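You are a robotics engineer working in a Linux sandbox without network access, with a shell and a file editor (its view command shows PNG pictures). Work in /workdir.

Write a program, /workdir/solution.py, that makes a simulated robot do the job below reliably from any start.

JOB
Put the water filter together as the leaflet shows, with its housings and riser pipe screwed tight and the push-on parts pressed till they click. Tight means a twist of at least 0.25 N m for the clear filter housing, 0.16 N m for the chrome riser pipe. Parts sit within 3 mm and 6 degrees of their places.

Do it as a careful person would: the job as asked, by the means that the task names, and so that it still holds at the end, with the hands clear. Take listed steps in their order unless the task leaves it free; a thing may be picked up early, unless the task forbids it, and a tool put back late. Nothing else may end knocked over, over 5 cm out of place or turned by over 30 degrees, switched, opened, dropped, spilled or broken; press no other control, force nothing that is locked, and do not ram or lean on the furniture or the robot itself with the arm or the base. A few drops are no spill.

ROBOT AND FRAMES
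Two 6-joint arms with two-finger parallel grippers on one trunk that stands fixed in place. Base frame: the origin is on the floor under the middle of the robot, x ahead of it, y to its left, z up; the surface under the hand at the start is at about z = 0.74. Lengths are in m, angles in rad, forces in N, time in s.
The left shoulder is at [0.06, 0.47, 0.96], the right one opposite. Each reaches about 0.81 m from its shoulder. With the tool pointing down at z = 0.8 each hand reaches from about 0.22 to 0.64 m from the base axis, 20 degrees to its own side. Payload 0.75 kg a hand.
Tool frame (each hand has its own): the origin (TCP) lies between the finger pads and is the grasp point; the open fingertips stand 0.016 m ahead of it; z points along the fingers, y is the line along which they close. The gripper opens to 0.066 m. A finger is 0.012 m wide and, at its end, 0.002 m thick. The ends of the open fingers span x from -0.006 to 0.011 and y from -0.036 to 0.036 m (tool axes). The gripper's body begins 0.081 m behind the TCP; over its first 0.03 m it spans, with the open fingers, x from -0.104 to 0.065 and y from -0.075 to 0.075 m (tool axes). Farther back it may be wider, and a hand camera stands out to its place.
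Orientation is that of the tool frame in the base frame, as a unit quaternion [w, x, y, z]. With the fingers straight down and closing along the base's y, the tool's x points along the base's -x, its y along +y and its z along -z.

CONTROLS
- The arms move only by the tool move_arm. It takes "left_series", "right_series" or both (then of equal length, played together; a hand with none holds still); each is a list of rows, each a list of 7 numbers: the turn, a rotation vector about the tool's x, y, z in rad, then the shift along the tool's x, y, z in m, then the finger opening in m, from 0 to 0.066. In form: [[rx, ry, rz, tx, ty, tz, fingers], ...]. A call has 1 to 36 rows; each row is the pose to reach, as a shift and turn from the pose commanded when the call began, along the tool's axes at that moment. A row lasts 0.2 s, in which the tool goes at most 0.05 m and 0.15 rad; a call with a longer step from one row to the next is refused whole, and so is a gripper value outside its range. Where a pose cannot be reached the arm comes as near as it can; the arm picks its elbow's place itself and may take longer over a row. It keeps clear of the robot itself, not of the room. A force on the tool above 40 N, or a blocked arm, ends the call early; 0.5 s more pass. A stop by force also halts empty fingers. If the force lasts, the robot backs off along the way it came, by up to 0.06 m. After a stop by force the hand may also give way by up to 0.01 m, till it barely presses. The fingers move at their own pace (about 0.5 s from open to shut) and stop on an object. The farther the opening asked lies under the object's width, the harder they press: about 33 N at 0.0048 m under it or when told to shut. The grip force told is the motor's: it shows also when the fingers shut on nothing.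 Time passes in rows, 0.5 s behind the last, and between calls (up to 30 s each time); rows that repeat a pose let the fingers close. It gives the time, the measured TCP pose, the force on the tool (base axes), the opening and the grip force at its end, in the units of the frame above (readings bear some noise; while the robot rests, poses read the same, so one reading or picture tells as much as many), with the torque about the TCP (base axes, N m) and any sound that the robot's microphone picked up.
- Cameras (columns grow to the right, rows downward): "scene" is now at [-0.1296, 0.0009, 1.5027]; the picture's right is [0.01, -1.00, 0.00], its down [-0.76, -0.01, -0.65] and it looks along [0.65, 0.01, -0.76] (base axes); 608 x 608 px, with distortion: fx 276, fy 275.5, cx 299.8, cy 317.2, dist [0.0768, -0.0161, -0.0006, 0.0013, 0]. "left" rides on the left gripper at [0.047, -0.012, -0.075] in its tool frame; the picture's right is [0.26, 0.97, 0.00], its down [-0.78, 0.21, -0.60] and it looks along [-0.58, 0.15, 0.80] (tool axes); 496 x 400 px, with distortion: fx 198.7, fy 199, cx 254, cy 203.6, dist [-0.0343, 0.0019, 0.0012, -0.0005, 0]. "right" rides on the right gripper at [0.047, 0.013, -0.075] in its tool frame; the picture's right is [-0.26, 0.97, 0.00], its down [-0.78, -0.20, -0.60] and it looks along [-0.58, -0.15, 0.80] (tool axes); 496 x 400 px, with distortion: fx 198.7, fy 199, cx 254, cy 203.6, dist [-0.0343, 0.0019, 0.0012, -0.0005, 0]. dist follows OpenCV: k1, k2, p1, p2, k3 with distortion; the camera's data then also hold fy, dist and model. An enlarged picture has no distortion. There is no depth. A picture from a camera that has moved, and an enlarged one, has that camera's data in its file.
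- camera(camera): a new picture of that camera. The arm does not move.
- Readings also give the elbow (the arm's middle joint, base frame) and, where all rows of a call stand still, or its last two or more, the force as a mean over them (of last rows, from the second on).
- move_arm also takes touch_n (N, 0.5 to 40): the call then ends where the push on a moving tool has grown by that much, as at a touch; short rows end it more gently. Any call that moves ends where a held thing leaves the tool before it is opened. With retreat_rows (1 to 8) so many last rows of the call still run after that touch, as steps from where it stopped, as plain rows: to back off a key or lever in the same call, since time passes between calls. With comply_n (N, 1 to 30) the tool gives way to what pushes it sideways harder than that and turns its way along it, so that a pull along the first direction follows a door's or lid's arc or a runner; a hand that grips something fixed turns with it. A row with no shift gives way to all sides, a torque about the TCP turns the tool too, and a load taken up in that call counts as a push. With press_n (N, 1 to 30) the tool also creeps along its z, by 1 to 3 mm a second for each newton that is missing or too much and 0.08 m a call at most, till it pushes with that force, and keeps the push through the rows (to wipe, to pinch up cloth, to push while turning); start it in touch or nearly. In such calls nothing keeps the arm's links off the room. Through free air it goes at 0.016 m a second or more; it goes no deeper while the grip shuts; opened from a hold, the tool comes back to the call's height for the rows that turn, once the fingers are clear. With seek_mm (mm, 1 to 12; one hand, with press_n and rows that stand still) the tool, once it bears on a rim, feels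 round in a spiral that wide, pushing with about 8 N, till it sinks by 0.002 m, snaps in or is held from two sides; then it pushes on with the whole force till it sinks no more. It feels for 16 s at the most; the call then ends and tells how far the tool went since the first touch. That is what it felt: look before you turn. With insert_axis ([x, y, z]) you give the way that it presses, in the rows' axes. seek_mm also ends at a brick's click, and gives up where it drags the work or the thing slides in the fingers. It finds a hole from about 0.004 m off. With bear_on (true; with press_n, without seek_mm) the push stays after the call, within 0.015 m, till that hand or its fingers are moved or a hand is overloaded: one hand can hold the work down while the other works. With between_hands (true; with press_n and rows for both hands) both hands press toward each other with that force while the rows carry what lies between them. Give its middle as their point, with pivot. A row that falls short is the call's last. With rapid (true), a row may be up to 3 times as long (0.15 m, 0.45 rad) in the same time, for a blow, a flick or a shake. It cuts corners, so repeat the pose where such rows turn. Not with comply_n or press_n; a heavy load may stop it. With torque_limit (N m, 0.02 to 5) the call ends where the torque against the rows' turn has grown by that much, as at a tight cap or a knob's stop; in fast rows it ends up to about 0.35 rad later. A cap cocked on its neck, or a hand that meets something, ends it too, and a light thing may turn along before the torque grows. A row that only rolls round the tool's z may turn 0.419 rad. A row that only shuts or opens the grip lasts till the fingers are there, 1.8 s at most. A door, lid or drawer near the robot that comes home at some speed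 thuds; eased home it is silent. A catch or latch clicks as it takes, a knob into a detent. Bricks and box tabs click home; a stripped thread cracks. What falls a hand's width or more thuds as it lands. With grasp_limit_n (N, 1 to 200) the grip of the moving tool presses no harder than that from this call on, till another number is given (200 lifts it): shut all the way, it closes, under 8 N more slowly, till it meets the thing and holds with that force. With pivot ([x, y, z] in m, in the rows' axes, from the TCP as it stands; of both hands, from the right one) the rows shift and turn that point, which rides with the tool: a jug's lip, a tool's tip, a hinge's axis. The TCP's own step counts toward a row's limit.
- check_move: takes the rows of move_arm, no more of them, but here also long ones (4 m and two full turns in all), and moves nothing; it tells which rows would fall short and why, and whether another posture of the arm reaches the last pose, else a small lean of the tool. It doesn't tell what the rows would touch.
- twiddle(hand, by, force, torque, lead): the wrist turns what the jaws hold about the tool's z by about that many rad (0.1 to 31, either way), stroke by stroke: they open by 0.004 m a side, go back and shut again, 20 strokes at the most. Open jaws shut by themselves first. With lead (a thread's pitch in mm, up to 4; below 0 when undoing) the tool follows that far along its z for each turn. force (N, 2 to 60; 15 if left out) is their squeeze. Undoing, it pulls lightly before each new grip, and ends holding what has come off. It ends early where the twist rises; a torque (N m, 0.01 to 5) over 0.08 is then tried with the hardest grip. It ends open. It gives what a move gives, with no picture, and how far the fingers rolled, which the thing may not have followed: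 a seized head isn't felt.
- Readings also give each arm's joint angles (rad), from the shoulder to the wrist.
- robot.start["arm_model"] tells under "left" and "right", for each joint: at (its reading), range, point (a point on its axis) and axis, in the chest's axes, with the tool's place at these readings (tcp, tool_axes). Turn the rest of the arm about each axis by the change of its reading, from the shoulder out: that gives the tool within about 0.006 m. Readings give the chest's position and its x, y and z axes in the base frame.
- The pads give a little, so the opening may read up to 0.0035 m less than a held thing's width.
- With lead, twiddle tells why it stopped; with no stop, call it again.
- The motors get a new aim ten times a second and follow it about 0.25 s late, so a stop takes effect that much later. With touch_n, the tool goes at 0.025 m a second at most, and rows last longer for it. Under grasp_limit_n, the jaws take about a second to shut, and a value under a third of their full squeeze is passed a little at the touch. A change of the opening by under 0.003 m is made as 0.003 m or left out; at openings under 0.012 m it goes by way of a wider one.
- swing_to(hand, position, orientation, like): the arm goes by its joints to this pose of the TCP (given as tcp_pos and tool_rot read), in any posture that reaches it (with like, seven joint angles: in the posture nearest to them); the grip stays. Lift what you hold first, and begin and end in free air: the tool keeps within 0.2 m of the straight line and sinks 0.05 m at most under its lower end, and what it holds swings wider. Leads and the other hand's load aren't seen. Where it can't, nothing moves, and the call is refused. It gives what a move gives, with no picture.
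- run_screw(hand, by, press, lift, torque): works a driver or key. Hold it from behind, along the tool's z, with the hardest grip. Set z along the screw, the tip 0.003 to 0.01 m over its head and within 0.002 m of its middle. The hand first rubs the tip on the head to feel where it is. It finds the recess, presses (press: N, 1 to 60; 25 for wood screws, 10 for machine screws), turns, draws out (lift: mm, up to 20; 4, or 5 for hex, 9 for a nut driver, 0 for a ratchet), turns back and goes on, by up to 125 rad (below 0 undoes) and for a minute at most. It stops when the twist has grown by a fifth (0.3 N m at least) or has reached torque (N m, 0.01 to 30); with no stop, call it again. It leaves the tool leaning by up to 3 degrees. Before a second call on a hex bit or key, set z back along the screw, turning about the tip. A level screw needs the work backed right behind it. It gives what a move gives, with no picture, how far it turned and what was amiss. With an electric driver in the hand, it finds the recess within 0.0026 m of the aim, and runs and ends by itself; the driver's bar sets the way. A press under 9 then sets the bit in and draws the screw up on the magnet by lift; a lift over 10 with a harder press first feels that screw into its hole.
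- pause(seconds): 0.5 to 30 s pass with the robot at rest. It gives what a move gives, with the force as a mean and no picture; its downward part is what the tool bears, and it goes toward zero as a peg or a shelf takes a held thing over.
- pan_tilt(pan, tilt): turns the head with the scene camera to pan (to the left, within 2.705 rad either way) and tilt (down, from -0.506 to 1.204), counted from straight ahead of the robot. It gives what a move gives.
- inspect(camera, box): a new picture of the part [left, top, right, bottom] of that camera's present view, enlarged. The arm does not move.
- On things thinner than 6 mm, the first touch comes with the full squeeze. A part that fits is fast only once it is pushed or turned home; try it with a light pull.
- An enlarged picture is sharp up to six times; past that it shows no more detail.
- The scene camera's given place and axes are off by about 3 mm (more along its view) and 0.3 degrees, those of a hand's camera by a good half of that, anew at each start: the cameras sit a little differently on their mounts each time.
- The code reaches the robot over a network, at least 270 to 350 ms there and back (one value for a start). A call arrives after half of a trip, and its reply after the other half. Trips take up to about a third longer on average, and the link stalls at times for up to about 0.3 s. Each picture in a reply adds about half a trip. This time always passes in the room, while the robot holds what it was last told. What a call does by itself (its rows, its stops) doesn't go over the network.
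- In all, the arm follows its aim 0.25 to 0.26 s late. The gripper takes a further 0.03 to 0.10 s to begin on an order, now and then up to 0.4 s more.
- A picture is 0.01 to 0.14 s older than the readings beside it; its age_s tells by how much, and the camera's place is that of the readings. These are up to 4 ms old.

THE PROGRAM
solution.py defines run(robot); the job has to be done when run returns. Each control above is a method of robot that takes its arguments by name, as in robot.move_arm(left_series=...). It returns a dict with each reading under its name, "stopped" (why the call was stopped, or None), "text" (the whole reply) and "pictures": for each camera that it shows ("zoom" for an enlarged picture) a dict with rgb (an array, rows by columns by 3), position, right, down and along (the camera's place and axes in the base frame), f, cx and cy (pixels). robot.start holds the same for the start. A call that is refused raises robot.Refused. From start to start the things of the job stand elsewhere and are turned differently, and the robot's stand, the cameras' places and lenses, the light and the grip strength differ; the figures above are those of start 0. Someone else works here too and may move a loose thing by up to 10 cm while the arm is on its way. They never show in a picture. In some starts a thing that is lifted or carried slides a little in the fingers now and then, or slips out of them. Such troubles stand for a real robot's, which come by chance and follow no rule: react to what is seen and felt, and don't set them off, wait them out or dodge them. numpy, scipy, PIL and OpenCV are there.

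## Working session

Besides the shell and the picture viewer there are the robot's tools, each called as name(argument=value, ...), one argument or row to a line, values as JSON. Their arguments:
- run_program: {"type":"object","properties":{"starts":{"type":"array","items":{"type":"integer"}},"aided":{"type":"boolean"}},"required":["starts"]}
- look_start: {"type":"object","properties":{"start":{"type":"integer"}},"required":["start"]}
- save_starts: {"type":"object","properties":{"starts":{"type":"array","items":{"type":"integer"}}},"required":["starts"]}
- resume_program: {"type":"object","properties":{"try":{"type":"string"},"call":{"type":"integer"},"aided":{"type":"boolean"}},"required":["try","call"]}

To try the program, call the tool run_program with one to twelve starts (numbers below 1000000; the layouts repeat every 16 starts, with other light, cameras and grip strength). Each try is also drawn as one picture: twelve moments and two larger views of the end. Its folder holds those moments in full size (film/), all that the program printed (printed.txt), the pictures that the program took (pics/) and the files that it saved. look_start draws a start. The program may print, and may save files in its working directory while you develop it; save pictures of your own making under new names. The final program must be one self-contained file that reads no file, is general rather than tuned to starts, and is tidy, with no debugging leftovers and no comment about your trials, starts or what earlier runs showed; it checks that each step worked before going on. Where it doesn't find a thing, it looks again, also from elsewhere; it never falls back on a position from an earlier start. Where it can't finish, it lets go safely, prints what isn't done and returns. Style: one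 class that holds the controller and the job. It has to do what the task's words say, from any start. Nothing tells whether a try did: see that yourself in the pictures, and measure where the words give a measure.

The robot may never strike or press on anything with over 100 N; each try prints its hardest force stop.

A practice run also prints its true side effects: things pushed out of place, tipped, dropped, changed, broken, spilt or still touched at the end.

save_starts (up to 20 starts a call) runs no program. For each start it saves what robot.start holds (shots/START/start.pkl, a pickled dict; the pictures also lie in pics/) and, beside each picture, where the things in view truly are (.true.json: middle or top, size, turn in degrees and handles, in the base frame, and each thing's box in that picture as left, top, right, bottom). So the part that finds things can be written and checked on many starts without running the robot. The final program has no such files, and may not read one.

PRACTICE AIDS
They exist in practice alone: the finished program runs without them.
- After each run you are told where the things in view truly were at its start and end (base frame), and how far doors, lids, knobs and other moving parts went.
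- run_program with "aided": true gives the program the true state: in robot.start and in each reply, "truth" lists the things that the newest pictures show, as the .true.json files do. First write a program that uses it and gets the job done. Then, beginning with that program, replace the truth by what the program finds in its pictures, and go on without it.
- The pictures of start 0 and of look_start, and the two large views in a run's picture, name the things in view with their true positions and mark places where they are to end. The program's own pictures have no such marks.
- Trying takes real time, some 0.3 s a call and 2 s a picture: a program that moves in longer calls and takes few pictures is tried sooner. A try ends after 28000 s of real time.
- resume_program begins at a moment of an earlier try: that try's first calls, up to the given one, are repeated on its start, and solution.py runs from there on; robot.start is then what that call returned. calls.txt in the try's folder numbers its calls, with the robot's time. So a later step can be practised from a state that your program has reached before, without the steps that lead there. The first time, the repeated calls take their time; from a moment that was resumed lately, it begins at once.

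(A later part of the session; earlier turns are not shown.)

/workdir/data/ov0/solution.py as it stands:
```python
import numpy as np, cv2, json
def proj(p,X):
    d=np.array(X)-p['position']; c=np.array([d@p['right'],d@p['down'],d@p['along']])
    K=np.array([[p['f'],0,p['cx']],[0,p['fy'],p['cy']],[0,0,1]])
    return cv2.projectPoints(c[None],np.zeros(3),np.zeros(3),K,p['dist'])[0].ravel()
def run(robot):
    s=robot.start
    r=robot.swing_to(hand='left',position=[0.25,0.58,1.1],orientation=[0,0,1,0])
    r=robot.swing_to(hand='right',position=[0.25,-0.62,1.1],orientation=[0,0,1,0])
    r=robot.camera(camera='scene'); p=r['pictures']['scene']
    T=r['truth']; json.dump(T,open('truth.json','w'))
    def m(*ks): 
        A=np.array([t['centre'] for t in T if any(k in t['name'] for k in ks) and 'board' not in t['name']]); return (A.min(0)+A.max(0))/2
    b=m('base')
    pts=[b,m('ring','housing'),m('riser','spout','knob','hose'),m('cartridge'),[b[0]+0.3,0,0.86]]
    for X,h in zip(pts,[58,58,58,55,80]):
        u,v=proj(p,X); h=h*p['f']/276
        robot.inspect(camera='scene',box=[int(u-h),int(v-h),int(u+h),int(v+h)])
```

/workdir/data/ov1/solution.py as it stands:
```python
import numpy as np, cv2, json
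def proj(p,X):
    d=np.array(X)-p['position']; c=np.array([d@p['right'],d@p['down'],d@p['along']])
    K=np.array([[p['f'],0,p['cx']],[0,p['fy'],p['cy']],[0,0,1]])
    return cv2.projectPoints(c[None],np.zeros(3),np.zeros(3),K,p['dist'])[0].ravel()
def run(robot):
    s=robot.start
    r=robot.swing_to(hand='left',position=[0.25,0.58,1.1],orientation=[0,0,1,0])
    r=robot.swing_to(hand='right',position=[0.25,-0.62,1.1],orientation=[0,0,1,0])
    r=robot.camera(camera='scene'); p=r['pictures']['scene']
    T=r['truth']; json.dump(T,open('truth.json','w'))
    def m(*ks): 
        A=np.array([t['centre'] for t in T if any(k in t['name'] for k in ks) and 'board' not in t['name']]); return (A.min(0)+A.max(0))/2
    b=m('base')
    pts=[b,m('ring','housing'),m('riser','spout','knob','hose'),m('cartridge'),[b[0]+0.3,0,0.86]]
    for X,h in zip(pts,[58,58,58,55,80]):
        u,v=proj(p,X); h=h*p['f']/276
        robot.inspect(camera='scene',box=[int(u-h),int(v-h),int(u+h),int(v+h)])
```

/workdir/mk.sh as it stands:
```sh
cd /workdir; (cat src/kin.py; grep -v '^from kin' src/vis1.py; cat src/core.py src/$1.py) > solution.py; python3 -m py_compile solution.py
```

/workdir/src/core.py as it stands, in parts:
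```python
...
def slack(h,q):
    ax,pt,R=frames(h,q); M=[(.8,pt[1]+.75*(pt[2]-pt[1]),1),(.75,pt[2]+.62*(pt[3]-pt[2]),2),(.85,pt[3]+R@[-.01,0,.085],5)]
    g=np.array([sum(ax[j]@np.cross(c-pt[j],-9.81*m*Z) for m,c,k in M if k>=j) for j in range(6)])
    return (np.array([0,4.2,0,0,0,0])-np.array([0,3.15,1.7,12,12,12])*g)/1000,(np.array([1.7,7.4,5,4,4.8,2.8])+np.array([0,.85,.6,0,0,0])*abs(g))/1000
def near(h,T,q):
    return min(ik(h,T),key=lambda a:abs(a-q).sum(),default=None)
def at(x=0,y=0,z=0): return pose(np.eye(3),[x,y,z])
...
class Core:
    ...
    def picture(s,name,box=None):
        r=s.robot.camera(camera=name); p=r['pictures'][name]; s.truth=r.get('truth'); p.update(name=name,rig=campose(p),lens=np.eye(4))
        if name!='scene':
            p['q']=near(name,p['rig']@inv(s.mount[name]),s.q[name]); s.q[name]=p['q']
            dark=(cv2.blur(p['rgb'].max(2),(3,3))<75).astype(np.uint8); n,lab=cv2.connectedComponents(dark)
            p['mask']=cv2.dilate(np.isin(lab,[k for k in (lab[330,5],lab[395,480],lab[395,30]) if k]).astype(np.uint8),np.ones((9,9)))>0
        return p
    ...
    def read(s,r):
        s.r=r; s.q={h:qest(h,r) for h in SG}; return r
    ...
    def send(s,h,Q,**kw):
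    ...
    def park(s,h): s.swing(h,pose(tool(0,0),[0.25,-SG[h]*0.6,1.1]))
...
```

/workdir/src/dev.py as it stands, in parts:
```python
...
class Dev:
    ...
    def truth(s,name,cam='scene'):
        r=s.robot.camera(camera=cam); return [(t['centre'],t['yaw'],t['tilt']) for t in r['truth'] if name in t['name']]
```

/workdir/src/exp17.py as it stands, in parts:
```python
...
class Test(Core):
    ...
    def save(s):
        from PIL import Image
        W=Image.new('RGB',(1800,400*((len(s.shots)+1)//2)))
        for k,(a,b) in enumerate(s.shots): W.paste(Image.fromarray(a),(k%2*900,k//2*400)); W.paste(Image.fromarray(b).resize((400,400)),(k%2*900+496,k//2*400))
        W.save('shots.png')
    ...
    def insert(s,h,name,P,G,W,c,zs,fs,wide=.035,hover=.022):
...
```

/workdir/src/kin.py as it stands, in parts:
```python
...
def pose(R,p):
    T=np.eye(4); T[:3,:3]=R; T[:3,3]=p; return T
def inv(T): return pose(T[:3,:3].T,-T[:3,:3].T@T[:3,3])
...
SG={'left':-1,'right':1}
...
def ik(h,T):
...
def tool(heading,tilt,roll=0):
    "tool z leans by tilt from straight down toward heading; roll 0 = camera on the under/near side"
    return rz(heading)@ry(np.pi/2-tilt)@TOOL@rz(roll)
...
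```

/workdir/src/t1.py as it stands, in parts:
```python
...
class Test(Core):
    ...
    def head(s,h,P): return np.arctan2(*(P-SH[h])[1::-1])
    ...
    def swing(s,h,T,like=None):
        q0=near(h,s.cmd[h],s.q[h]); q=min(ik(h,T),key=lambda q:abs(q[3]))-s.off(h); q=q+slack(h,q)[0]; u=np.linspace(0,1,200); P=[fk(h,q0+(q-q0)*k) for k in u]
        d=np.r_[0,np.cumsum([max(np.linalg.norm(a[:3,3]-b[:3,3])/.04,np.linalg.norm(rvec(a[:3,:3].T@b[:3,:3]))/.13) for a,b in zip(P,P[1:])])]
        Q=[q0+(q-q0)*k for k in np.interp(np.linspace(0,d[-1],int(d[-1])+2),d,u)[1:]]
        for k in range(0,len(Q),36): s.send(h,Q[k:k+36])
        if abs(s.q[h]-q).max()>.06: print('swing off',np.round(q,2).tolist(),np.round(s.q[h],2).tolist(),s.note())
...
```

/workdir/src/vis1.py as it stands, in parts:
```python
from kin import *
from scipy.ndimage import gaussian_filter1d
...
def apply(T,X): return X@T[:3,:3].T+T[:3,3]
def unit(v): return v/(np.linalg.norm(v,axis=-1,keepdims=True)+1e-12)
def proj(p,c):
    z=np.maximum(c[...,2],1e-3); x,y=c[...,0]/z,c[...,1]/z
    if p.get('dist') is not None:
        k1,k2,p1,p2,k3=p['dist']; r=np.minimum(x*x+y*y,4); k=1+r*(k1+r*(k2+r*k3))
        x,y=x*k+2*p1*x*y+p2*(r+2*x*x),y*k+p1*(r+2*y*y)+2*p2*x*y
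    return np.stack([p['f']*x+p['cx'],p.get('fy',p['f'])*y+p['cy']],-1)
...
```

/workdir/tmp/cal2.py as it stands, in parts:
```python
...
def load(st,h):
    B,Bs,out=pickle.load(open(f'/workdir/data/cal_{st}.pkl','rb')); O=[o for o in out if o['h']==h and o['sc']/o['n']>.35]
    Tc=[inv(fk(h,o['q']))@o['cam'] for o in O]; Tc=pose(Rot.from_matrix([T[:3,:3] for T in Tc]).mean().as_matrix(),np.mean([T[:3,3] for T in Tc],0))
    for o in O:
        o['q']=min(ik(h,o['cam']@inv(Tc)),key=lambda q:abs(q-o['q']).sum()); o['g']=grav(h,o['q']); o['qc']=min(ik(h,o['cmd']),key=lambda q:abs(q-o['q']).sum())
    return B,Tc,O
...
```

View /workdir/runs/026_start3/film.png

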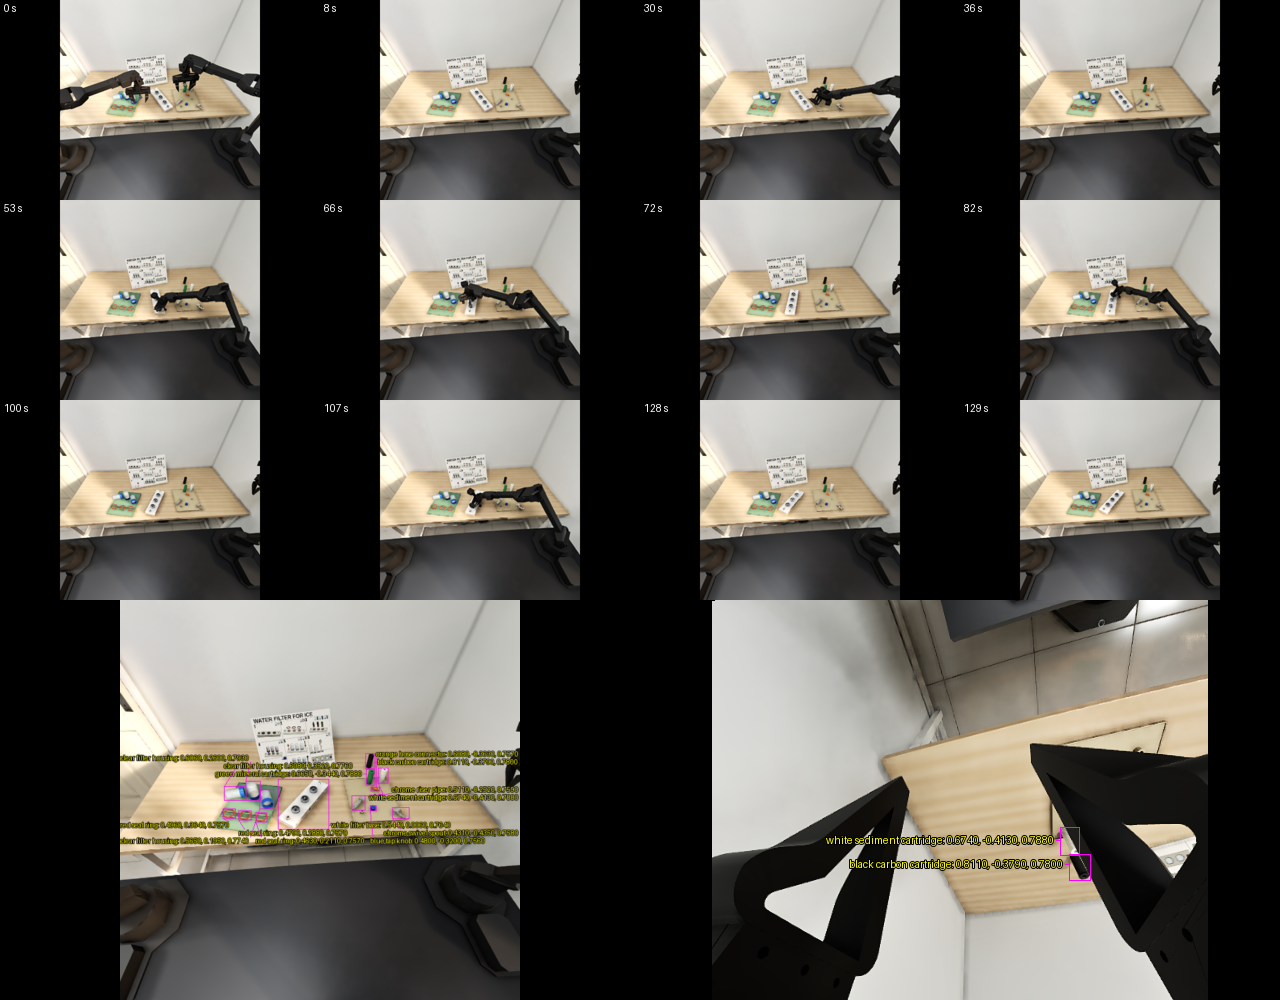

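```bash
cd /workdir
python3 - <<'E'
import json,numpy as np
for i in range(16):
    T=json.load(open(f'data/ov{i}/truth.json'))
    out=[]
    for t in T:
        n=t['name']; k=[w for w in ('base','ring','white s','black','green m','clear','riser','spout','knob','connector') if w in n]
        if not k or k[0]=='ring': continue
        out.append('%s(%.2f,%.2f,%d;t%d)'%(k[0][:4],t['centre'][0],t['centre'][1],round((t['centre'][2]-.74)*1000),t['tilt']) if k[0]!='base' else 'B(%.2f,%.2f,y%d)'%(*t['centre'][:2],t['yaw']))
    print(i,' '.join(out))
E
ls data/ov0/pics
```

```text
0 B(0.44,0.07,y-168) whit(0.51,-0.28,48;t0) blac(0.57,-0.32,48;t0) gree(0.63,-0.12,40;t0) clea(0.46,0.42,34;t91) clea(0.51,0.36,53;t0) clea(0.48,0.29,34;t91) rise(0.44,-0.25,19;t96) spou(0.39,-0.35,17;t90) knob(0.47,-0.34,16;t0) conn(0.49,-0.22,17;t90)
1 B(0.47,-0.02,y-135) whit(0.50,-0.25,48;t0) blac(0.52,-0.41,48;t0) gree(0.57,-0.28,40;t0) clea(0.45,0.38,53;t0) clea(0.44,0.30,53;t0) clea(0.43,0.23,53;t0) rise(0.28,-0.37,19;t96) spou(0.32,-0.47,9;t90) knob(0.44,-0.23,16;t0) conn(0.43,-0.48,9;t90)
2 B(0.52,-0.02,y-5) whit(0.56,-0.30,48;t0) blac(0.61,-0.40,48;t0) gree(0.67,-0.16,40;t0) clea(0.56,0.34,53;t0) clea(0.55,0.26,53;t0) clea(0.50,0.20,34;t91) rise(0.52,-0.36,19;t96) spou(0.33,-0.28,14;t90) knob(0.43,-0.23,16;t0) conn(0.37,-0.24,17;t90)
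3 B(0.57,-0.08,y25) whit(0.67,-0.41,48;t0) blac(0.81,-0.38,40;t0) gree(0.67,-0.34,48;t0) clea(0.61,0.35,36;t89) clea(0.61,0.26,53;t0) clea(0.56,0.20,34;t91) rise(0.51,-0.25,19;t96) spou(0.43,-0.43,18;t90) knob(0.48,-0.32,16;t0) conn(0.60,-0.36,17;t90)
4 B(0.54,-0.06,y-168) whit(0.57,-0.34,48;t0) blac(0.61,-0.47,48;t0) gree(0.68,-0.24,40;t0) clea(0.53,0.33,53;t0) clea(0.53,0.25,53;t0) clea(0.53,0.17,53;t0) rise(0.52,-0.28,21;t93) spou(0.49,-0.46,17;t90) knob(0.37,-0.39,16;t0) conn(0.45,-0.38,17;t90)
5 B(0.53,0.02,y172) whit(0.79,-0.38,40;t0) blac(0.69,-0.31,40;t0) gree(0.67,-0.24,40;t0) clea(0.52,0.34,34;t91) clea(0.55,0.28,53;t0) clea(0.56,0.20,53;t0) rise(0.53,-0.26,19;t96) spou(0.36,-0.38,17;t90) knob(0.42,-0.21,16;t0) conn(0.38,-0.43,20;t90)
6 B(0.37,0.03,y-112) whit(0.48,-0.20,48;t0) blac(0.58,-0.18,40;t0) gree(0.51,-0.13,40;t0) clea(0.43,0.42,53;t0) clea(0.43,0.34,53;t0) clea(0.42,0.26,53;t0) rise(0.33,-0.30,19;t96) spou(0.38,-0.25,17;t90) knob(0.38,-0.40,16;t0) conn(0.40,-0.31,17;t90)
7 B(0.49,0.14,y-174) whit(0.71,-0.30,40;t0) blac(0.57,-0.37,48;t0) gree(0.64,-0.27,40;t0) clea(0.48,0.44,53;t0) clea(0.48,0.36,53;t0) clea(0.47,0.28,53;t0) rise(0.46,-0.30,19;t96) spou(0.41,-0.33,17;t90) knob(0.34,-0.39,16;t0) conn(0.44,-0.21,17;t90)
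8 B(0.48,-0.07,y160) whit(0.70,-0.37,40;t0) blac(0.63,-0.22,40;t0) gree(0.65,-0.29,14;t90) clea(0.51,0.36,53;t0) clea(0.45,0.29,34;t91) clea(0.49,0.20,53;t0) rise(0.48,-0.26,19;t96) spou(0.40,-0.38,17;t90) knob(0.36,-0.28,16;t0) conn(0.32,-0.40,17;t90)
9 B(0.45,-0.04,y-23) whit(0.64,-0.26,40;t0) blac(0.53,-0.29,48;t0) gree(0.67,-0.35,40;t0) clea(0.50,0.34,53;t0) clea(0.49,0.27,53;t0) clea(0.48,0.19,53;t0) rise(0.53,-0.42,20;t93) spou(0.34,-0.41,17;t90) knob(0.46,-0.38,16;t0) conn(0.37,-0.26,17;t90)
10 B(0.46,0.04,y23) whit(0.65,-0.17,40;t0) blac(0.53,-0.13,40;t0) gree(0.54,-0.21,48;t0) clea(0.45,0.45,34;t91) clea(0.46,0.38,34;t91) clea(0.49,0.30,53;t0) rise(0.32,-0.31,19;t96) spou(0.32,-0.41,17;t90) knob(0.39,-0.34,16;t0) conn(0.32,-0.20,20;t90)
11 B(0.47,0.08,y-134) whit(0.52,-0.19,48;t0) blac(0.52,-0.30,48;t0) gree(0.68,-0.27,40;t0) clea(0.50,0.47,53;t0) clea(0.50,0.40,53;t0) clea(0.45,0.34,34;t91) rise(0.35,-0.31,19;t96) spou(0.34,-0.22,17;t90) knob(0.44,-0.24,16;t0) conn(0.53,-0.35,20;t90)
12 B(0.48,-0.03,y163) whit(0.69,-0.31,40;t0) blac(0.54,-0.25,48;t0) gree(0.65,-0.24,40;t0) clea(0.48,0.36,53;t0) clea(0.49,0.28,53;t0) clea(0.47,0.20,34;t91) rise(0.32,-0.27,19;t96) spou(0.46,-0.37,17;t90) knob(0.37,-0.21,16;t0) conn(0.46,-0.43,20;t90)
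13 B(0.44,0.01,y147) whit(0.74,-0.30,40;t0) blac(0.52,-0.29,48;t0) gree(0.56,-0.21,48;t0) clea(0.47,0.37,34;t91) clea(0.50,0.29,53;t0) clea(0.51,0.22,53;t0) rise(0.55,-0.39,19;t90) spou(0.42,-0.35,17;t90) knob(0.39,-0.21,16;t0) conn(0.33,-0.14,9;t90)
14 B(0.44,-0.03,y170) whit(0.56,-0.15,40;t0) blac(0.58,-0.21,40;t0) gree(0.51,-0.27,48;t0) clea(0.42,0.42,34;t91) clea(0.45,0.35,53;t0) clea(0.43,0.27,53;t0) rise(0.43,-0.27,19;t96) spou(0.43,-0.35,17;t90) knob(0.42,-0.40,16;t0) conn(0.32,-0.29,17;t90)
15 B(0.45,0.08,y76) whit(0.62,-0.12,40;t0) blac(0.54,-0.29,48;t0) gree(0.72,-0.22,40;t0) clea(0.51,0.46,53;t0) clea(0.47,0.39,34;t91) clea(0.51,0.31,53;t0) rise(0.47,-0.17,19;t96) spou(0.32,-0.32,18;t90) knob(0.38,-0.26,16;t0) conn(0.44,-0.29,17;t90)
000_left.json
000_left.png
000_right.json
000_right.png
000_scene.json
000_scene.png
004_scene.json
004_scene.png
005_zoom.json
005_zoom.png
006_zoom.json
006_zoom.png
007_zoom.json
007_zoom.png
008_zoom.json
008_zoom.png
009_zoom.json
009_zoom.png
```

```bash
cd /workdir && python3 - <<'E'
from PIL import Image
import glob
W=Image.new('RGB',(1800,1200))
k=0
for i in (2,10):
    for j in (6,7,8):
        im=Image.open(f'data/ov{i}/pics/00{j}_zoom.png'); print(im.size); im.thumbnail((600,600)); W.paste(im,(k%3*600,k//3*600)); k+=1
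W.save('tmp/m.png')
E
cat data/ov2/pics/006_zoom.json | tr -d ' \n'; echo; cat data/ov2/pics/004_scene.json | tr -d ' \n'
```

```text
(608, 608)
(608, 608)
(608, 608)
(608, 608)
(608, 608)
(608, 608)
{"position":[-0.1368,-0.0044,1.4935],"right":[-0.0635,-0.998,0.0],"down":[-0.8341,0.0531,-0.5491],"along":[0.548,-0.0349,-0.8357],"f":1454.5,"cx":796.9,"cy":474.0,"age_s":0.014}
{"position":[-0.1368,-0.0044,1.4935],"right":[-0.0635,-0.998,0.0],"down":[-0.8341,0.0531,-0.5491],"along":[0.548,-0.0349,-0.8357],"f":280.7,"cx":299.8,"cy":317.2,"fy":280.2,"dist":[0.0768,-0.0161,-0.0006,0.0013,0],"model":"radial","age_s":0.028}
```

View /workdir/tmp/m.png

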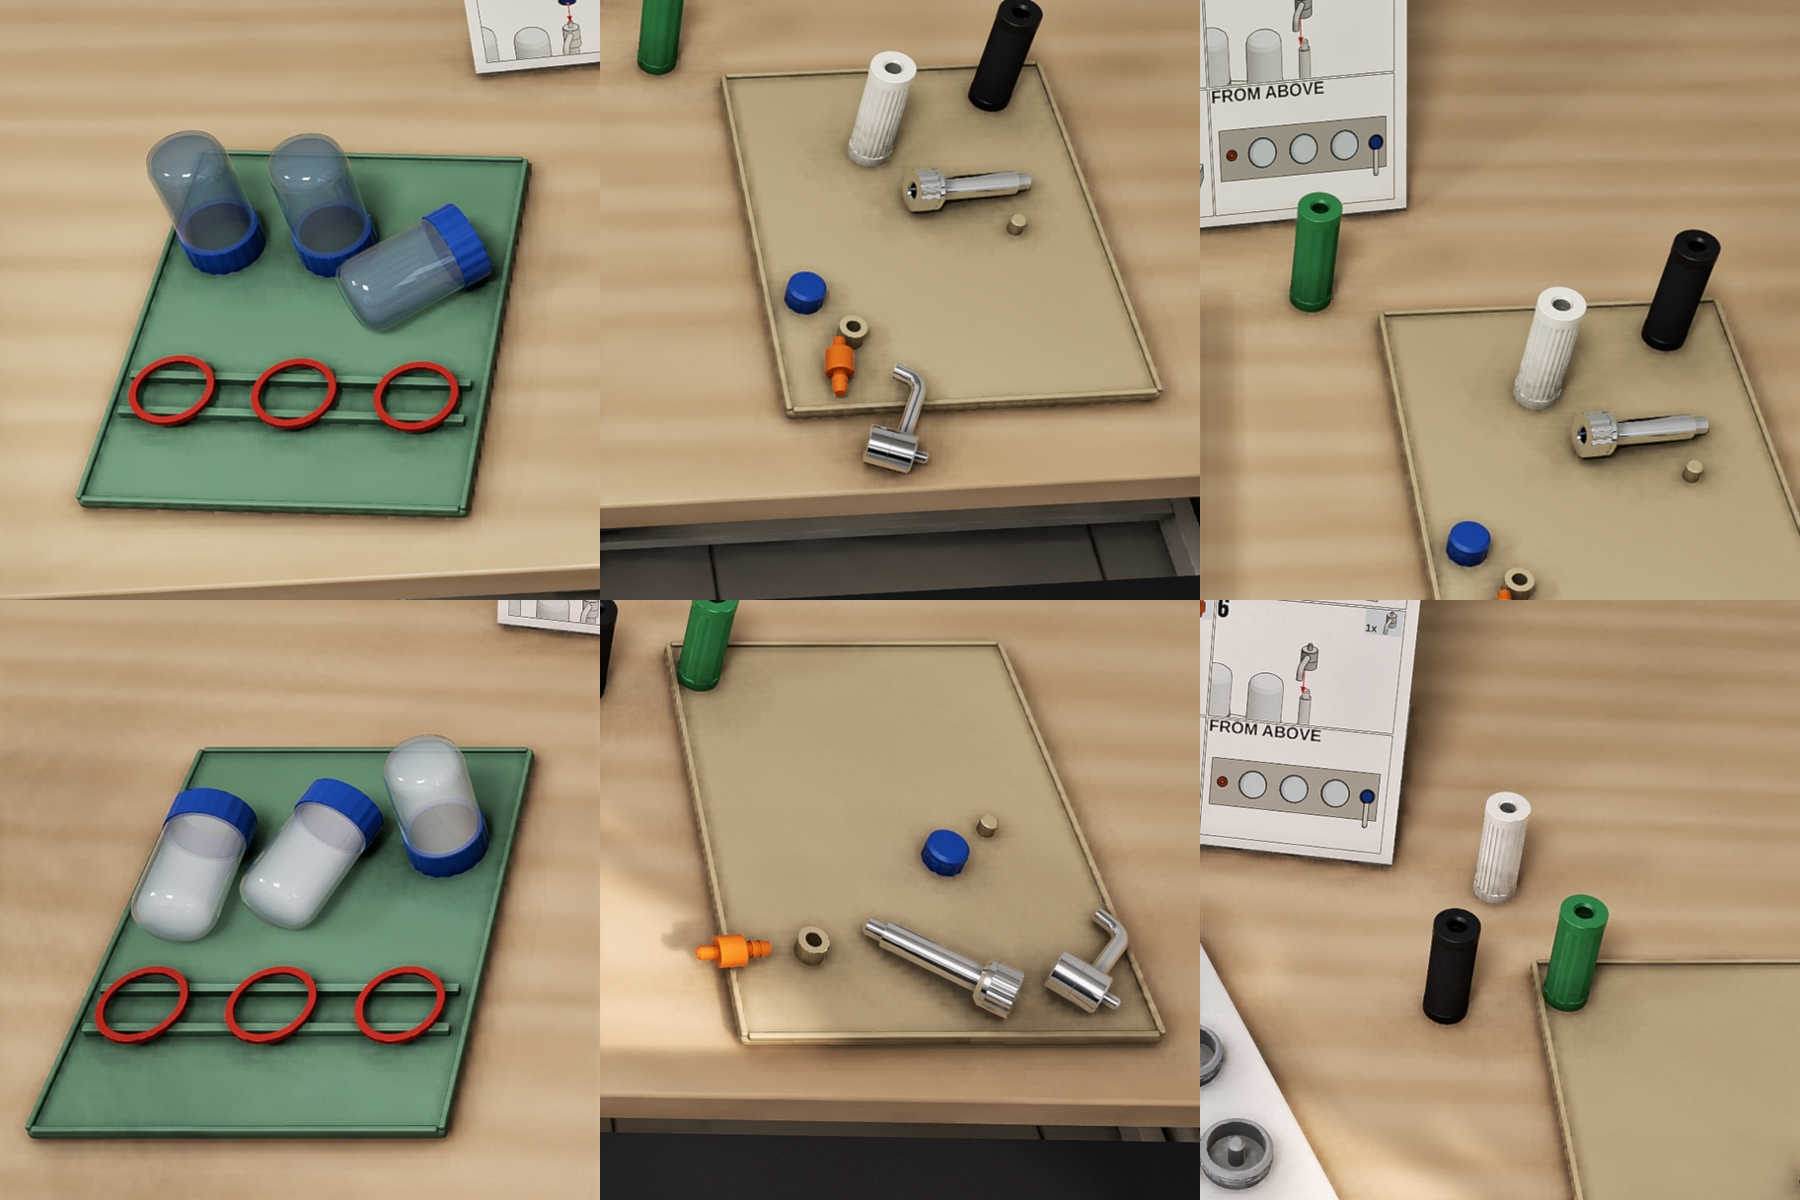

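```bash
cd /workdir && cat > src/exp18b.py <<'E'
def strip(p): return {k:v for k,v in p.items() if k not in ('feat','mask') and not isinstance(k,tuple)}
def test(s,robot):
    t0=time.time(); rng=np.random.default_rng(int(s.r['left_tcp_pos'][0]*1e4)); D=dict(tiles=[],views=[],fric=[],mount=s.mount); s.data=D
    for h in SG: s.park(h)
    p=s.picture('scene'); D['scene']=strip(p); D['truth']=s.truth; T0=s.truth
    X=np.array([[x,y,z] for x in (.26,.9) for y in (-.6,.6) for z in (.74,.83)]); u=proj(p,apply(inv(p['rig']),X)); print(u.min(0),u.max(0))
    for x,ys in ((.405,(.39,.13,-.13,-.39)),(.72,(.35,0,-.35))):
        for y in ys:
            c=proj(p,apply(inv(p['rig']),np.array([x,y,.76]))); r=62
            D['tiles'].append(robot.inspect(camera='scene',box=[int(c[0]-r),int(c[1]-r),int(c[0]+r),int(c[1]+r)])['pictures']['zoom'])
    print('survey',time.time()-t0)
    def view(h,T,name):
        s.swing(h,T); q0=near(h,s.cmd[h],s.q[h]); d=rng.choice([-1,1],6)*.035
        for k in (1,-1):
            s.send(h,[q0+k*d*.5,q0+k*d]); D['fric'].append((h,q0+k*d,s.q[h].copy(),k*np.sign(d),s.r['stopped'],s.r[h+'_ft_force'],s.r[h+'_moment']))
        p=s.picture(h); D['views'].append((name,strip(p),s.truth,-np.sign(d)))
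    B=np.array([t for t in T0 if 'base' in t['name']][0]['centre'])
    for h in SG:
        s.op[h]=.066; M=s.mount[h]; hd=s.head(h,B); s.swing(h,pose(tool(-SG[h]*-.3,.3),[.36,-SG[h]*.3,1.0]))
        for roll,dh,tilt in ((0,0,.3),(0,.7,.7),(0,-.7,.7),(1.3,.5,.6),(2.8,0,.9),(-1.3,-.5,.6),(0,0,.8)):
            R=tool(hd+dh,tilt,roll)
            for dist in (.2,.24,.28,.32):
                T=pose(R,B-R@(M[:3,3]+M[:3,:3]@unit(np.array([0,-.5,1]))*dist))
                if T[2,3]>.885 and any(abs(q[3])<1.8 and q[2]>.6 for q in ik(h,T)): view(h,T,'base'); break
        for t in T0:
            X=np.array(t['centre'])
            if 'board' in t['name'] or 'base' in t['name'] or X[1]*SG[h]>0 or rng.random()<.4: continue
            for tilt in (.4,.7,1.):
                R=tool(s.head(h,X),tilt); T=pose(R,X-R[:,2]*.07)
                if 'ring' not in t['name']: T[2,3]=max(T[2,3],.875)
                else: T[2,3]=max(T[2,3],.865)
                if any(abs(q[3])<1.8 and q[2]>.6 and abs(q[4])>.25 for q in ik(h,T)):
                    s.swing(h,at(z=.06)@T); view(h,T,t['name']); s.swing(h,at(z=.06)@T); break
        s.swing(h,pose(tool(0,.3),[.33,-SG[h]*.4,1.05])); s.park(h)
    s.first=T0; print('done',time.time()-t0,s.r['time_s'])
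E
cat src/t1.py src/exp18b.py > src/exp18.py && bash mk.sh exp18
```

```text
(no output)
```

run_program(
  starts=[16,17,18,19],
  aided=true,
)

```text
start 16: the program ran to its end; ended at 190 s after 132 calls; force stops 0; side effects: none; picture: runs/027_start16/film.png
truly, at the start (base frame, m): white filter base middle [0.436, 0.074, 0.764], turned -168.0 degrees; red seal ring middle [0.362, 0.417, 0.757], turned 101.0 degrees; white sediment cartridge middle [0.511, -0.276, 0.788], turned 48.0 degrees; red seal ring middle [0.377, 0.34, 0.757], turned 101.0 degrees; black carbon cartridge middle [0.573, -0.324, 0.788], turned 89.0 degrees; red seal ring middle [0.391, 0.264, 0.757], turned 101.0 degrees; green mineral cartridge middle [0.632, -0.121, 0.78], turned 44.0 degrees; clear filter housing middle [0.457, 0.421, 0.774], turned -16.0 degrees; clear filter housing middle [0.505, 0.365, 0.793], turned 101.0 degrees; clear filter housing middle [0.481, 0.295, 0.774], turned 90.0 degrees; chrome riser pipe middle [0.441, -0.253, 0.759], turned -98.0 degrees; chrome swivel spout middle [0.388, -0.354, 0.757], turned -108.0 degrees; blue tap knob middle [0.47, -0.336, 0.756], turned 130.0 degrees; orange hose connector middle [0.49, -0.22, 0.757], turned 30.0 degrees; green housing board middle [0.446, 0.353, 0.747], turned -79.0 degrees; beige cartridge board middle [0.445, -0.275, 0.751], turned -90.0 degrees
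truly, at the end (base frame, m): white filter base middle [0.436, 0.074, 0.764], turned -168.0 degrees; red seal ring middle [0.362, 0.417, 0.757], turned 101.0 degrees; white sediment cartridge middle [0.511, -0.276, 0.788], turned 48.0 degrees; red seal ring middle [0.377, 0.34, 0.757], turned 101.0 degrees; black carbon cartridge middle [0.573, -0.324, 0.788], turned 89.0 degrees; red seal ring middle [0.391, 0.264, 0.757], turned 101.0 degrees; green mineral cartridge middle [0.632, -0.121, 0.78], turned 44.0 degrees; clear filter housing middle [0.457, 0.421, 0.774], turned -16.0 degrees; clear filter housing middle [0.505, 0.365, 0.793], turned 101.0 degrees; clear filter housing middle [0.481, 0.295, 0.774], turned 90.0 degrees; chrome riser pipe middle [0.441, -0.253, 0.759], turned -98.0 degrees; chrome swivel spout middle [0.388, -0.354, 0.757], turned -108.0 degrees; blue tap knob middle [0.47, -0.336, 0.756], turned 130.0 degrees; orange hose connector middle [0.49, -0.22, 0.757], turned 30.0 degrees

start 17: the program ran to its end; ended at 163 s after 108 calls; force stops 0; side effects: none; picture: runs/027_start17/film.png
truly, at the start (base frame, m): white filter base middle [0.467, -0.016, 0.764], turned -135.0 degrees; red seal ring middle [0.321, 0.396, 0.757], turned 83.0 degrees; white sediment cartridge middle [0.503, -0.252, 0.788], turned 8.0 degrees; red seal ring middle [0.312, 0.318, 0.757], turned 83.0 degrees; black carbon cartridge middle [0.521, -0.413, 0.788], turned 126.0 degrees; red seal ring middle [0.303, 0.241, 0.757], turned 83.0 degrees; green mineral cartridge middle [0.568, -0.279, 0.78], turned 73.0 degrees; clear filter housing middle [0.45, 0.381, 0.793], turned 83.0 degrees; clear filter housing middle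 [0.441, 0.303, 0.793], turned 83.0 degrees; clear filter housing middle [0.432, 0.226, 0.793], turned 83.0 degrees; chrome riser pipe middle [0.281, -0.374, 0.759], turned 74.0 degrees; chrome swivel spout middle [0.316, -0.474, 0.749], turned 27.0 degrees; blue tap knob middle [0.442, -0.231, 0.756], turned -51.0 degrees; orange hose connector middle [0.426, -0.477, 0.749], turned 134.0 degrees; green housing board middle [0.382, 0.31, 0.747], turned -97.0 degrees; beige cartridge board middle [0.399, -0.324, 0.751], turned -91.0 degrees
truly, at the end (base frame, m): white filter base middle [0.467, -0.016, 0.764], turned -135.0 degrees; red seal ring middle [0.321, 0.396, 0.757], turned 83.0 degrees; white sediment cartridge middle [0.503, -0.252, 0.788], turned 8.0 degrees; red seal ring middle [0.312, 0.318, 0.757], turned 83.0 degrees; black carbon cartridge middle [0.521, -0.413, 0.788], turned 126.0 degrees; red seal ring middle [0.303, 0.241, 0.757], turned 83.0 degrees; green mineral cartridge middle [0.568, -0.279, 0.78], turned 73.0 degrees; clear filter housing middle [0.45, 0.381, 0.793], turned 83.0 degrees; clear filter housing middle [0.441, 0.303, 0.793], turned 83.0 degrees; clear filter housing middle [0.432, 0.226, 0.793], turned 83.0 degrees; chrome riser pipe middle [0.281, -0.374, 0.759], turned 74.0 degrees; chrome swivel spout middle [0.316, -0.474, 0.749], turned 27.0 degrees; blue tap knob middle [0.442, -0.231, 0.756], turned -51.0 degrees; orange hose connector middle [0.426, -0.477, 0.749], turned 134.0 degrees

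start 18: the program ran to its end; ended at 170 s after 108 calls; force stops 0; side effects: none; picture: runs/027_start18/film.png
truly, at the start (base frame, m): white filter base middle [0.521, -0.017, 0.764], turned -5.0 degrees; red seal ring middle [0.426, 0.35, 0.757], turned 85.0 degrees; white sediment cartridge middle [0.563, -0.3, 0.788], turned -119.0 degrees; red seal ring middle [0.419, 0.273, 0.757], turned 85.0 degrees; black carbon cartridge middle [0.611, -0.398, 0.788], turned 16.0 degrees; red seal ring middle [0.411, 0.195, 0.757], turned 85.0 degrees; green mineral cartridge middle [0.672, -0.161, 0.78], turned 89.0 degrees; clear filter housing middle [0.555, 0.338, 0.793], turned 85.0 degrees; clear filter housing middle [0.548, 0.261, 0.793], turned 85.0 degrees; clear filter housing middle [0.501, 0.203, 0.774], turned 35.0 degrees; chrome riser pipe middle [0.517, -0.36, 0.759], turned -17.0 degrees; chrome swivel spout middle [0.334, -0.276, 0.754], turned 158.0 degrees; blue tap knob middle [0.434, -0.231, 0.756], turned 99.0 degrees; orange hose connector middle [0.374, -0.242, 0.757], turned -100.0 degrees; beige cartridge board middle [0.495, -0.325, 0.751], turned -90.0 degrees; green housing board middle [0.488, 0.266, 0.747], turned -95.0 degrees
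truly, at the end (base frame, m): white filter base middle [0.521, -0.017, 0.764], turned -5.0 degrees; red seal ring middle [0.426, 0.35, 0.757], turned 85.0 degrees; white sediment cartridge middle [0.563, -0.3, 0.788], turned -119.0 degrees; red seal ring middle [0.419, 0.273, 0.757], turned 85.0 degrees; black carbon cartridge middle [0.611, -0.398, 0.788], turned 16.0 degrees; red seal ring middle [0.411, 0.195, 0.757], turned 85.0 degrees; green mineral cartridge middle [0.672, -0.161, 0.78], turned 89.0 degrees; clear filter housing middle [0.555, 0.338, 0.793], turned 85.0 degrees; clear filter housing middle [0.548, 0.261, 0.793], turned 85.0 degrees; clear filter housing middle [0.501, 0.203, 0.774], turned 35.0 degrees; chrome riser pipe middle [0.517, -0.36, 0.759], turned -17.0 degrees; chrome swivel spout middle [0.334, -0.276, 0.754], turned 158.0 degrees; blue tap knob middle [0.434, -0.231, 0.756], turned 99.0 degrees; orange hose connector middle [0.374, -0.242, 0.757], turned -100.0 degrees

start 19: the program ran to its end; ended at 159 s after 98 calls; force stops 0; side effects: none; picture: runs/027_start19/film.png
truly, at the start (base frame, m): white filter base middle [0.57, -0.076, 0.764], turned 25.0 degrees; red seal ring middle [0.496, 0.364, 0.757], turned 78.0 degrees; white sediment cartridge middle [0.674, -0.413, 0.788], turned -72.0 degrees; red seal ring middle [0.479, 0.288, 0.757], turned 78.0 degrees; black carbon cartridge middle [0.811, -0.379, 0.78], turned -66.0 degrees; red seal ring middle [0.463, 0.211, 0.757], turned 78.0 degrees; green mineral cartridge middle [0.665, -0.344, 0.788], turned 172.0 degrees; clear filter housing middle [0.608, 0.352, 0.776], turned -76.0 degrees; clear filter housing middle [0.606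, 0.26, 0.793], turned 78.0 degrees; clear filter housing middle [0.565, 0.195, 0.774], turned 15.0 degrees; chrome riser pipe middle [0.51, -0.252, 0.759], turned 135.0 degrees; chrome swivel spout middle [0.431, -0.435, 0.758], turned -137.0 degrees; blue tap knob middle [0.48, -0.32, 0.756], turned 158.0 degrees; orange hose connector middle [0.605, -0.361, 0.757], turned 47.0 degrees; green housing board middle [0.548, 0.273, 0.747], turned -102.0 degrees; beige cartridge board middle [0.555, -0.332, 0.751], turned -90.0 degrees
truly, at the end (base frame, m): white filter base middle [0.57, -0.076, 0.764], turned 25.0 degrees; red seal ring middle [0.496, 0.364, 0.757], turned 78.0 degrees; white sediment cartridge middle [0.674, -0.413, 0.788], turned -72.0 degrees; red seal ring middle [0.479, 0.288, 0.757], turned 78.0 degrees; black carbon cartridge middle [0.811, -0.379, 0.78], turned -66.0 degrees; red seal ring middle [0.463, 0.211, 0.757], turned 78.0 degrees; green mineral cartridge middle [0.665, -0.344, 0.788], turned 172.0 degrees; clear filter housing middle [0.608, 0.352, 0.776], turned -76.0 degrees; clear filter housing middle [0.606, 0.26, 0.793], turned 78.0 degrees; clear filter housing middle [0.565, 0.195, 0.774], turned 15.0 degrees; chrome riser pipe middle [0.51, -0.252, 0.759], turned 135.0 degrees; chrome swivel spout middle [0.431, -0.435, 0.758], turned -137.0 degrees; blue tap knob middle [0.48, -0.32, 0.756], turned 158.0 degrees; orange hose connector middle [0.605, -0.361, 0.757], turned 47.0 degrees
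```

```bash
cd /workdir; for d in $(ls -d runs/* | tail -4); do echo $d; tail -n 5 $d/log.txt | cut -c1-200; ls -la --time-style=full-iso $d/data.pkl; done
```

```text
runs/027_start16
[121.3 244.2] [516.8 392.3]
survey 13.98145341873169
swing off [0.81, -0.03, 2.4, 0.05, -0.08, -0.05] [0.81, -0.01, 2.39, 0.11, -0.07, -0.11] 
swing off [0.96, 0.26, 1.97, 0.01, 0.06, -0.01] [0.96, 0.28, 1.97, -0.08, 0.06, 0.07] 
done 136.02985429763794 190.2
-rw-r--r-- 1 agent agent 23258105 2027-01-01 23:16:03.382674167 +0000 runs/027_start16/data.pkl
runs/027_start17
chest axes: [[1.0, 0.0, 0.0], [0.0, 1.0, 0.0], [0.0, 0.0, 1.0]]
head pan, tilt: [-0.103, 0.995]
[ 16.1 162.9] [519.1 368.6]
survey 10.904397964477539
done 111.95377039909363 163.3
-rw-r--r-- 1 agent agent 20861692 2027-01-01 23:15:39.950673179 +0000 runs/027_start17/data.pkl
runs/027_start18
chest axes: [[1.0, 0.0, 0.0], [0.0, 1.0, 0.0], [0.0, 0.0, 1.0]]
head pan, tilt: [-0.072, 0.712]
[ 32.3 277.3] [516.8 459.5]
survey 11.314156293869019
done 111.6200795173645 169.3
-rw-r--r-- 1 agent agent 20861536 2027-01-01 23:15:38.558673120 +0000 runs/027_start18/data.pkl
runs/027_start19
[ 62.  296.1] [480.7 460. ]
survey 11.065810680389404
swing off [0.82, 0.48, 1.72, 0.11, -0.02, -2.91] [0.82, 0.5, 1.71, -0.04, -0.0, -2.75] 
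swing off [0.66, 0.22, 2.03, 0.02, 0.03, -0.02] [0.66, 0.24, 2.03, -0.04, 0.04, 0.04] 
done 105.77869415283203 158.9
-rw-r--r-- 1 agent agent 19663104 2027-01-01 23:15:32.586672868 +0000 runs/027_start19/data.pkl
```

```bash
cd /workdir
cat > tmp/fr.py <<'E'
import sys,pickle,glob; sys.path.insert(0,'src')
exec(open('src/kin.py').read()); exec(open('src/vis1.py').read().replace('from kin import *','')); exec(open('src/core.py').read())
for d in sorted(glob.glob('runs/027*')):
    D=pickle.load(open(d+'/data.pkl','rb'))
    for h in SG:
        F=[f for f in D['fric'] if f[0]==h]; C=[];W=[];c0=[];w0=[]
        for a,b in zip(F[::2],F[1::2]):
            ea,eb=a[1]-a[2],b[1]-b[2]; C.append((ea+eb)/2); W.append((ea-eb)/2*a[3]); c,w=slack(h,a[2]); c0.append(c); w0.append(w)
        C,W,c0,w0=[np.array(v)*1e3 for v in (C,W,c0,w0)]
        print(d[-2:],h[0],len(C),'dc',np.median(C-c0,0),'sd',(C-c0).std(0),'dw',np.median(W-w0,0),'sd',(W-w0).std(0))
        if d[-2:] in('19',) : 
            for k in range(len(C)): print('     ',np.round(F[2*k][2],2).tolist(),C[k],c0[k],W[k],w0[k])
E
python3 tmp/fr.py
```

```text
16 l 10 dc [-0.5 10.6  5.1 -8.6  3.   6.2] sd [ 2.2  3.   4.2 15.2  6.1 13.4] dw [ 0.3 -0.5 -0.9 -1.8  0.5  0.6] sd [2.1 1.9 3.  5.6 3.2 7.2]
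16 r 14 dc [ 0.1 12.3  4.6 -6.7  3.3  1. ] sd [ 3.1  3.9  6.2 13.1  4.   9.9] dw [-0.7 -1.2  0.3  0.6  0.6  2. ] sd [ 1.9  1.9  3.1  9.7  2.4 11.1]
17 l 10 dc [-1.6 12.8  4.5 -5.8  1.   0.4] sd [3.  3.5 3.7 9.8 3.8 9.4] dw [ 0.  -0.3 -1.8  0.6 -1.8  3.2] sd [ 1.9  2.7  3.3 10.3  2.5 10.1]
17 r 10 dc [-0.4 10.8  7.  -5.  -0.1  1.6] sd [ 4.2  4.7  6.6 22.   6.1 22.2] dw [ 0.7 -1.4 -2.6 -0.9 -1.6 -1.3] sd [1.7 1.5 3.8 6.5 3.1 7.4]
18 l 10 dc [  1.1  11.6   6.3 -11.3   0.8   4.4] sd [ 2.1  4.8  4.5 10.8  4.8  8.3] dw [-0.5  1.   0.4 -0.4 -0.2  0.2] sd [ 1.6  1.5  2.8 17.1  3.3 17.3]
18 r 10 dc [ 0.6 12.2  5.6 -4.2  2.1  0.7] sd [ 2.9  2.5  3.5 13.2  3.8 11.3] dw [-0.1  0.1  0.4  0.8 -1.   1.4] sd [2.1 1.4 2.1 6.6 2.  6.8]
19 l 9 dc [-0.6  8.5 14.9 -5.3 -1.2  5.8] sd [ 1.5  4.1 10.6 44.4  6.8 44. ] dw [-1.4 -0.4 -0.1  0.4 -1.5 -3.1] sd [ 2.2  1.6  5.1 12.   2.4 13.6]
      [1.08, 0.95, 0.72, -0.67, 1.17, 1.18] [  0.8 -23.9  24.5  -4.2 -15.2   6.6] [  0.  -27.7  -7.   -5.5  -2.1   0. ] [-1.2 14.5 -2.6  1.2  3.3 -0.3] [ 1.7 16.   7.5  4.   4.8  2.8]
      [0.56, 0.89, 0.68, 0.67, 1.16, -1.19] [  2.4 -23.6  19.8  -3.3 -13.5  -2.5] [  0.  -27.4  -7.1   5.5  -2.9   0.1] [-0.2 13.7 10.5  5.7  4.9  4.8] [ 1.7 15.9  7.5  4.   4.8  2.8]
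      [0.96, 0.99, 0.58, -0.38, 1.08, -0.55] [  0.4 -15.8  11.1  -5.3  -5.6   6.3] [  0.  -28.5  -7.3  -2.1  -4.4   0.5] [-1.8 13.2 -2.6  2.7  0.   3.4] [ 1.7 16.2  7.6  4.   4.8  2.8]
      [0.79, 0.5, 1.75, -0.03, 0.02, -2.7] [  -1.2   -6.6   -1.4  132.    -0.9 -134.8] [  0.  -20.2  -5.9   0.3  -5.9   0.3] [  5.1  14.5   8.2  41.6   0.8 -40.9] [ 1.7 14.   7.1  4.   4.8  2.8]
      [0.68, 0.95, 0.64, 0.39, 1.09, 0.48] [ -0.8 -20.   18.8  -1.9 -14.9  -5.5] [  0.  -28.2  -7.2   2.3  -4.2  -0.5] [ 0.3 17.9 13.2  2.  -2.8  5.5] [ 1.7 16.1  7.5  4.   4.8  2.8]
      [0.85, 0.52, 1.6, -0.03, 0.26, -0.04] [-0.2 -5.7  0.2 -5.3 -6.8  7.3] [  0.  -21.7  -6.6   0.   -6.6   0.1] [ 3.3 12.4  7.2  9.6  3.8 -7.5] [ 1.7 14.4  7.3  4.   4.8  2.8]
      [0.27, 0.2, 2.06, 0.05, 0.41, 0.03] [ -3.3  -2.1  -3.8 -18.2  -4.1   8.6] [  0.  -14.5  -5.8   0.1  -4.8  -0.1] [ 2.4 13.4  8.4  4.4  1.3 -1.5] [ 1.7 12.4  7.   4.   4.8  2.8]
      [0.38, 0.18, 2.02, 0.05, 0.48, 0.03] [ -1.9  -6.1  -2.3 -17.6   2.6  11.3] [  0.  -14.5  -6.    0.1  -4.7  -0. ] [ 3.3 13.7  5.3  7.2  3.6 -2.6] [ 1.7 12.5  7.1  4.   4.8  2.8]
      [0.53, 0.53, 1.47, -0.03, 0.72, 0.03] [ -0.6 -14.5   8.3  -8.6  -6.9   1. ] [  0.  -21.9  -6.6  -0.1  -4.4   0. ] [-0.2 14.   6.8  1.3  5.1  2.2] [ 1.7 14.4  7.3  4.   4.8  2.8]
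19 r 9 dc [ 0.4 11.2 10.9 -2.  -0.3 -1.3] sd [1.9 1.1 3.8 7.7 4.9 8.4] dw [-1.1  0.8 -0.9 -1.1  0.3 -1.6] sd [ 1.7  2.   2.6 16.7  1.9 15.6]
      [0.69, 0.71, 0.9, 0.03, 1.11, 0.02] [  0.4 -12.9   4.2  -1.   -1.9   1. ] [  0.  -25.5  -7.2   0.2  -4.5  -0. ] [ 0.6 19.8 -0.2  2.9  5.9  4.1] [ 1.7 15.4  7.5  4.   4.8  2.8]
      [0.39, 0.63, 1.4, 0.82, 0.89, -1.47] [ -2.7 -11.6   6.5   2.6  -6.   -7.2] [  0.  -22.9  -6.4   4.9  -0.4  -0. ] [-0.5 13.5  9.3  2.2  5.8  1.1] [ 1.7 14.7  7.2  4.   4.8  2.8]
      [0.99, 0.57, 1.43, -0.82, 0.88, 1.48] [ -1.3 -11.7   5.1   1.6  -6.7  -1.3] [  0.  -22.3  -6.5  -5.   -0.7  -0. ] [ 2.  16.2  6.4  3.4  5.1  3.7] [ 1.7 14.5  7.3  4.   4.8  2.8]
      [0.41, 0.55, 1.42, 0.61, 0.76, 0.28] [-0.9 -8.5  0.8  0.5 -4.5 -7.8] [  0.  -22.4  -6.7   2.5  -3.2  -0.6] [ 1.7 15.4  7.1  4.3  5.3  1.2] [ 1.7 14.6  7.4  4.   4.8  2.8]
      [0.62, 0.21, 2.19, 0.03, -0.23, 2.84] [ 2.6 -2.7 -2.8  1.6  0.6 -5.3] [  0.  -14.   -5.3  -0.2  -6.5  -0.2] [-1.6 13.8  7.5 13.4  3.3 -8.7] [ 1.7 12.3  6.9  4.   4.8  2.8]
      [0.83, 0.52, 1.46, -0.53, 0.77, -0.22] [ -0.1 -10.2   4.5   0.8  -8.1  -3.3] [  0.  -21.8  -6.7  -2.3  -3.4   0.5] [-0.4 14.5  5.4  0.2  5.6  3.8] [ 1.7 14.4  7.4  4.   4.8  2.8]
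      [0.69, 0.25, 2.06, -0.05, -0.0, -0.03] [  2.2  -4.4  -1.1 -13.2  -3.6  15.9] [  0.  -15.6  -5.8   0.1  -6.9   0.1] [  0.8  11.9   5.2 -47.8   0.1  48.2] [ 1.7 12.7  7.1  4.   4.8  2.8]
      [0.16, 0.98, 0.72, 0.04, 0.74, 0.03] [  0.8 -18.    3.4 -11.8  -6.5   2.2] [  0.  -28.7  -7.4   0.2  -6.3  -0.1] [-0.8 17.2  7.7  4.5  2.3 -0.9] [ 1.7 16.3  7.6  4.   4.8  2.8]
      [0.37, 0.12, 2.11, -0.02, 0.49, -0.05] [  3.8  -3.3  -2.5 -17.    3.5  15.6] [  0.  -13.1  -5.8   0.   -4.3   0. ] [ 4.2  8.8  5.2  1.4  3.7 -3.1] [ 1.7 12.1  7.   4.   4.8  2.8]
```

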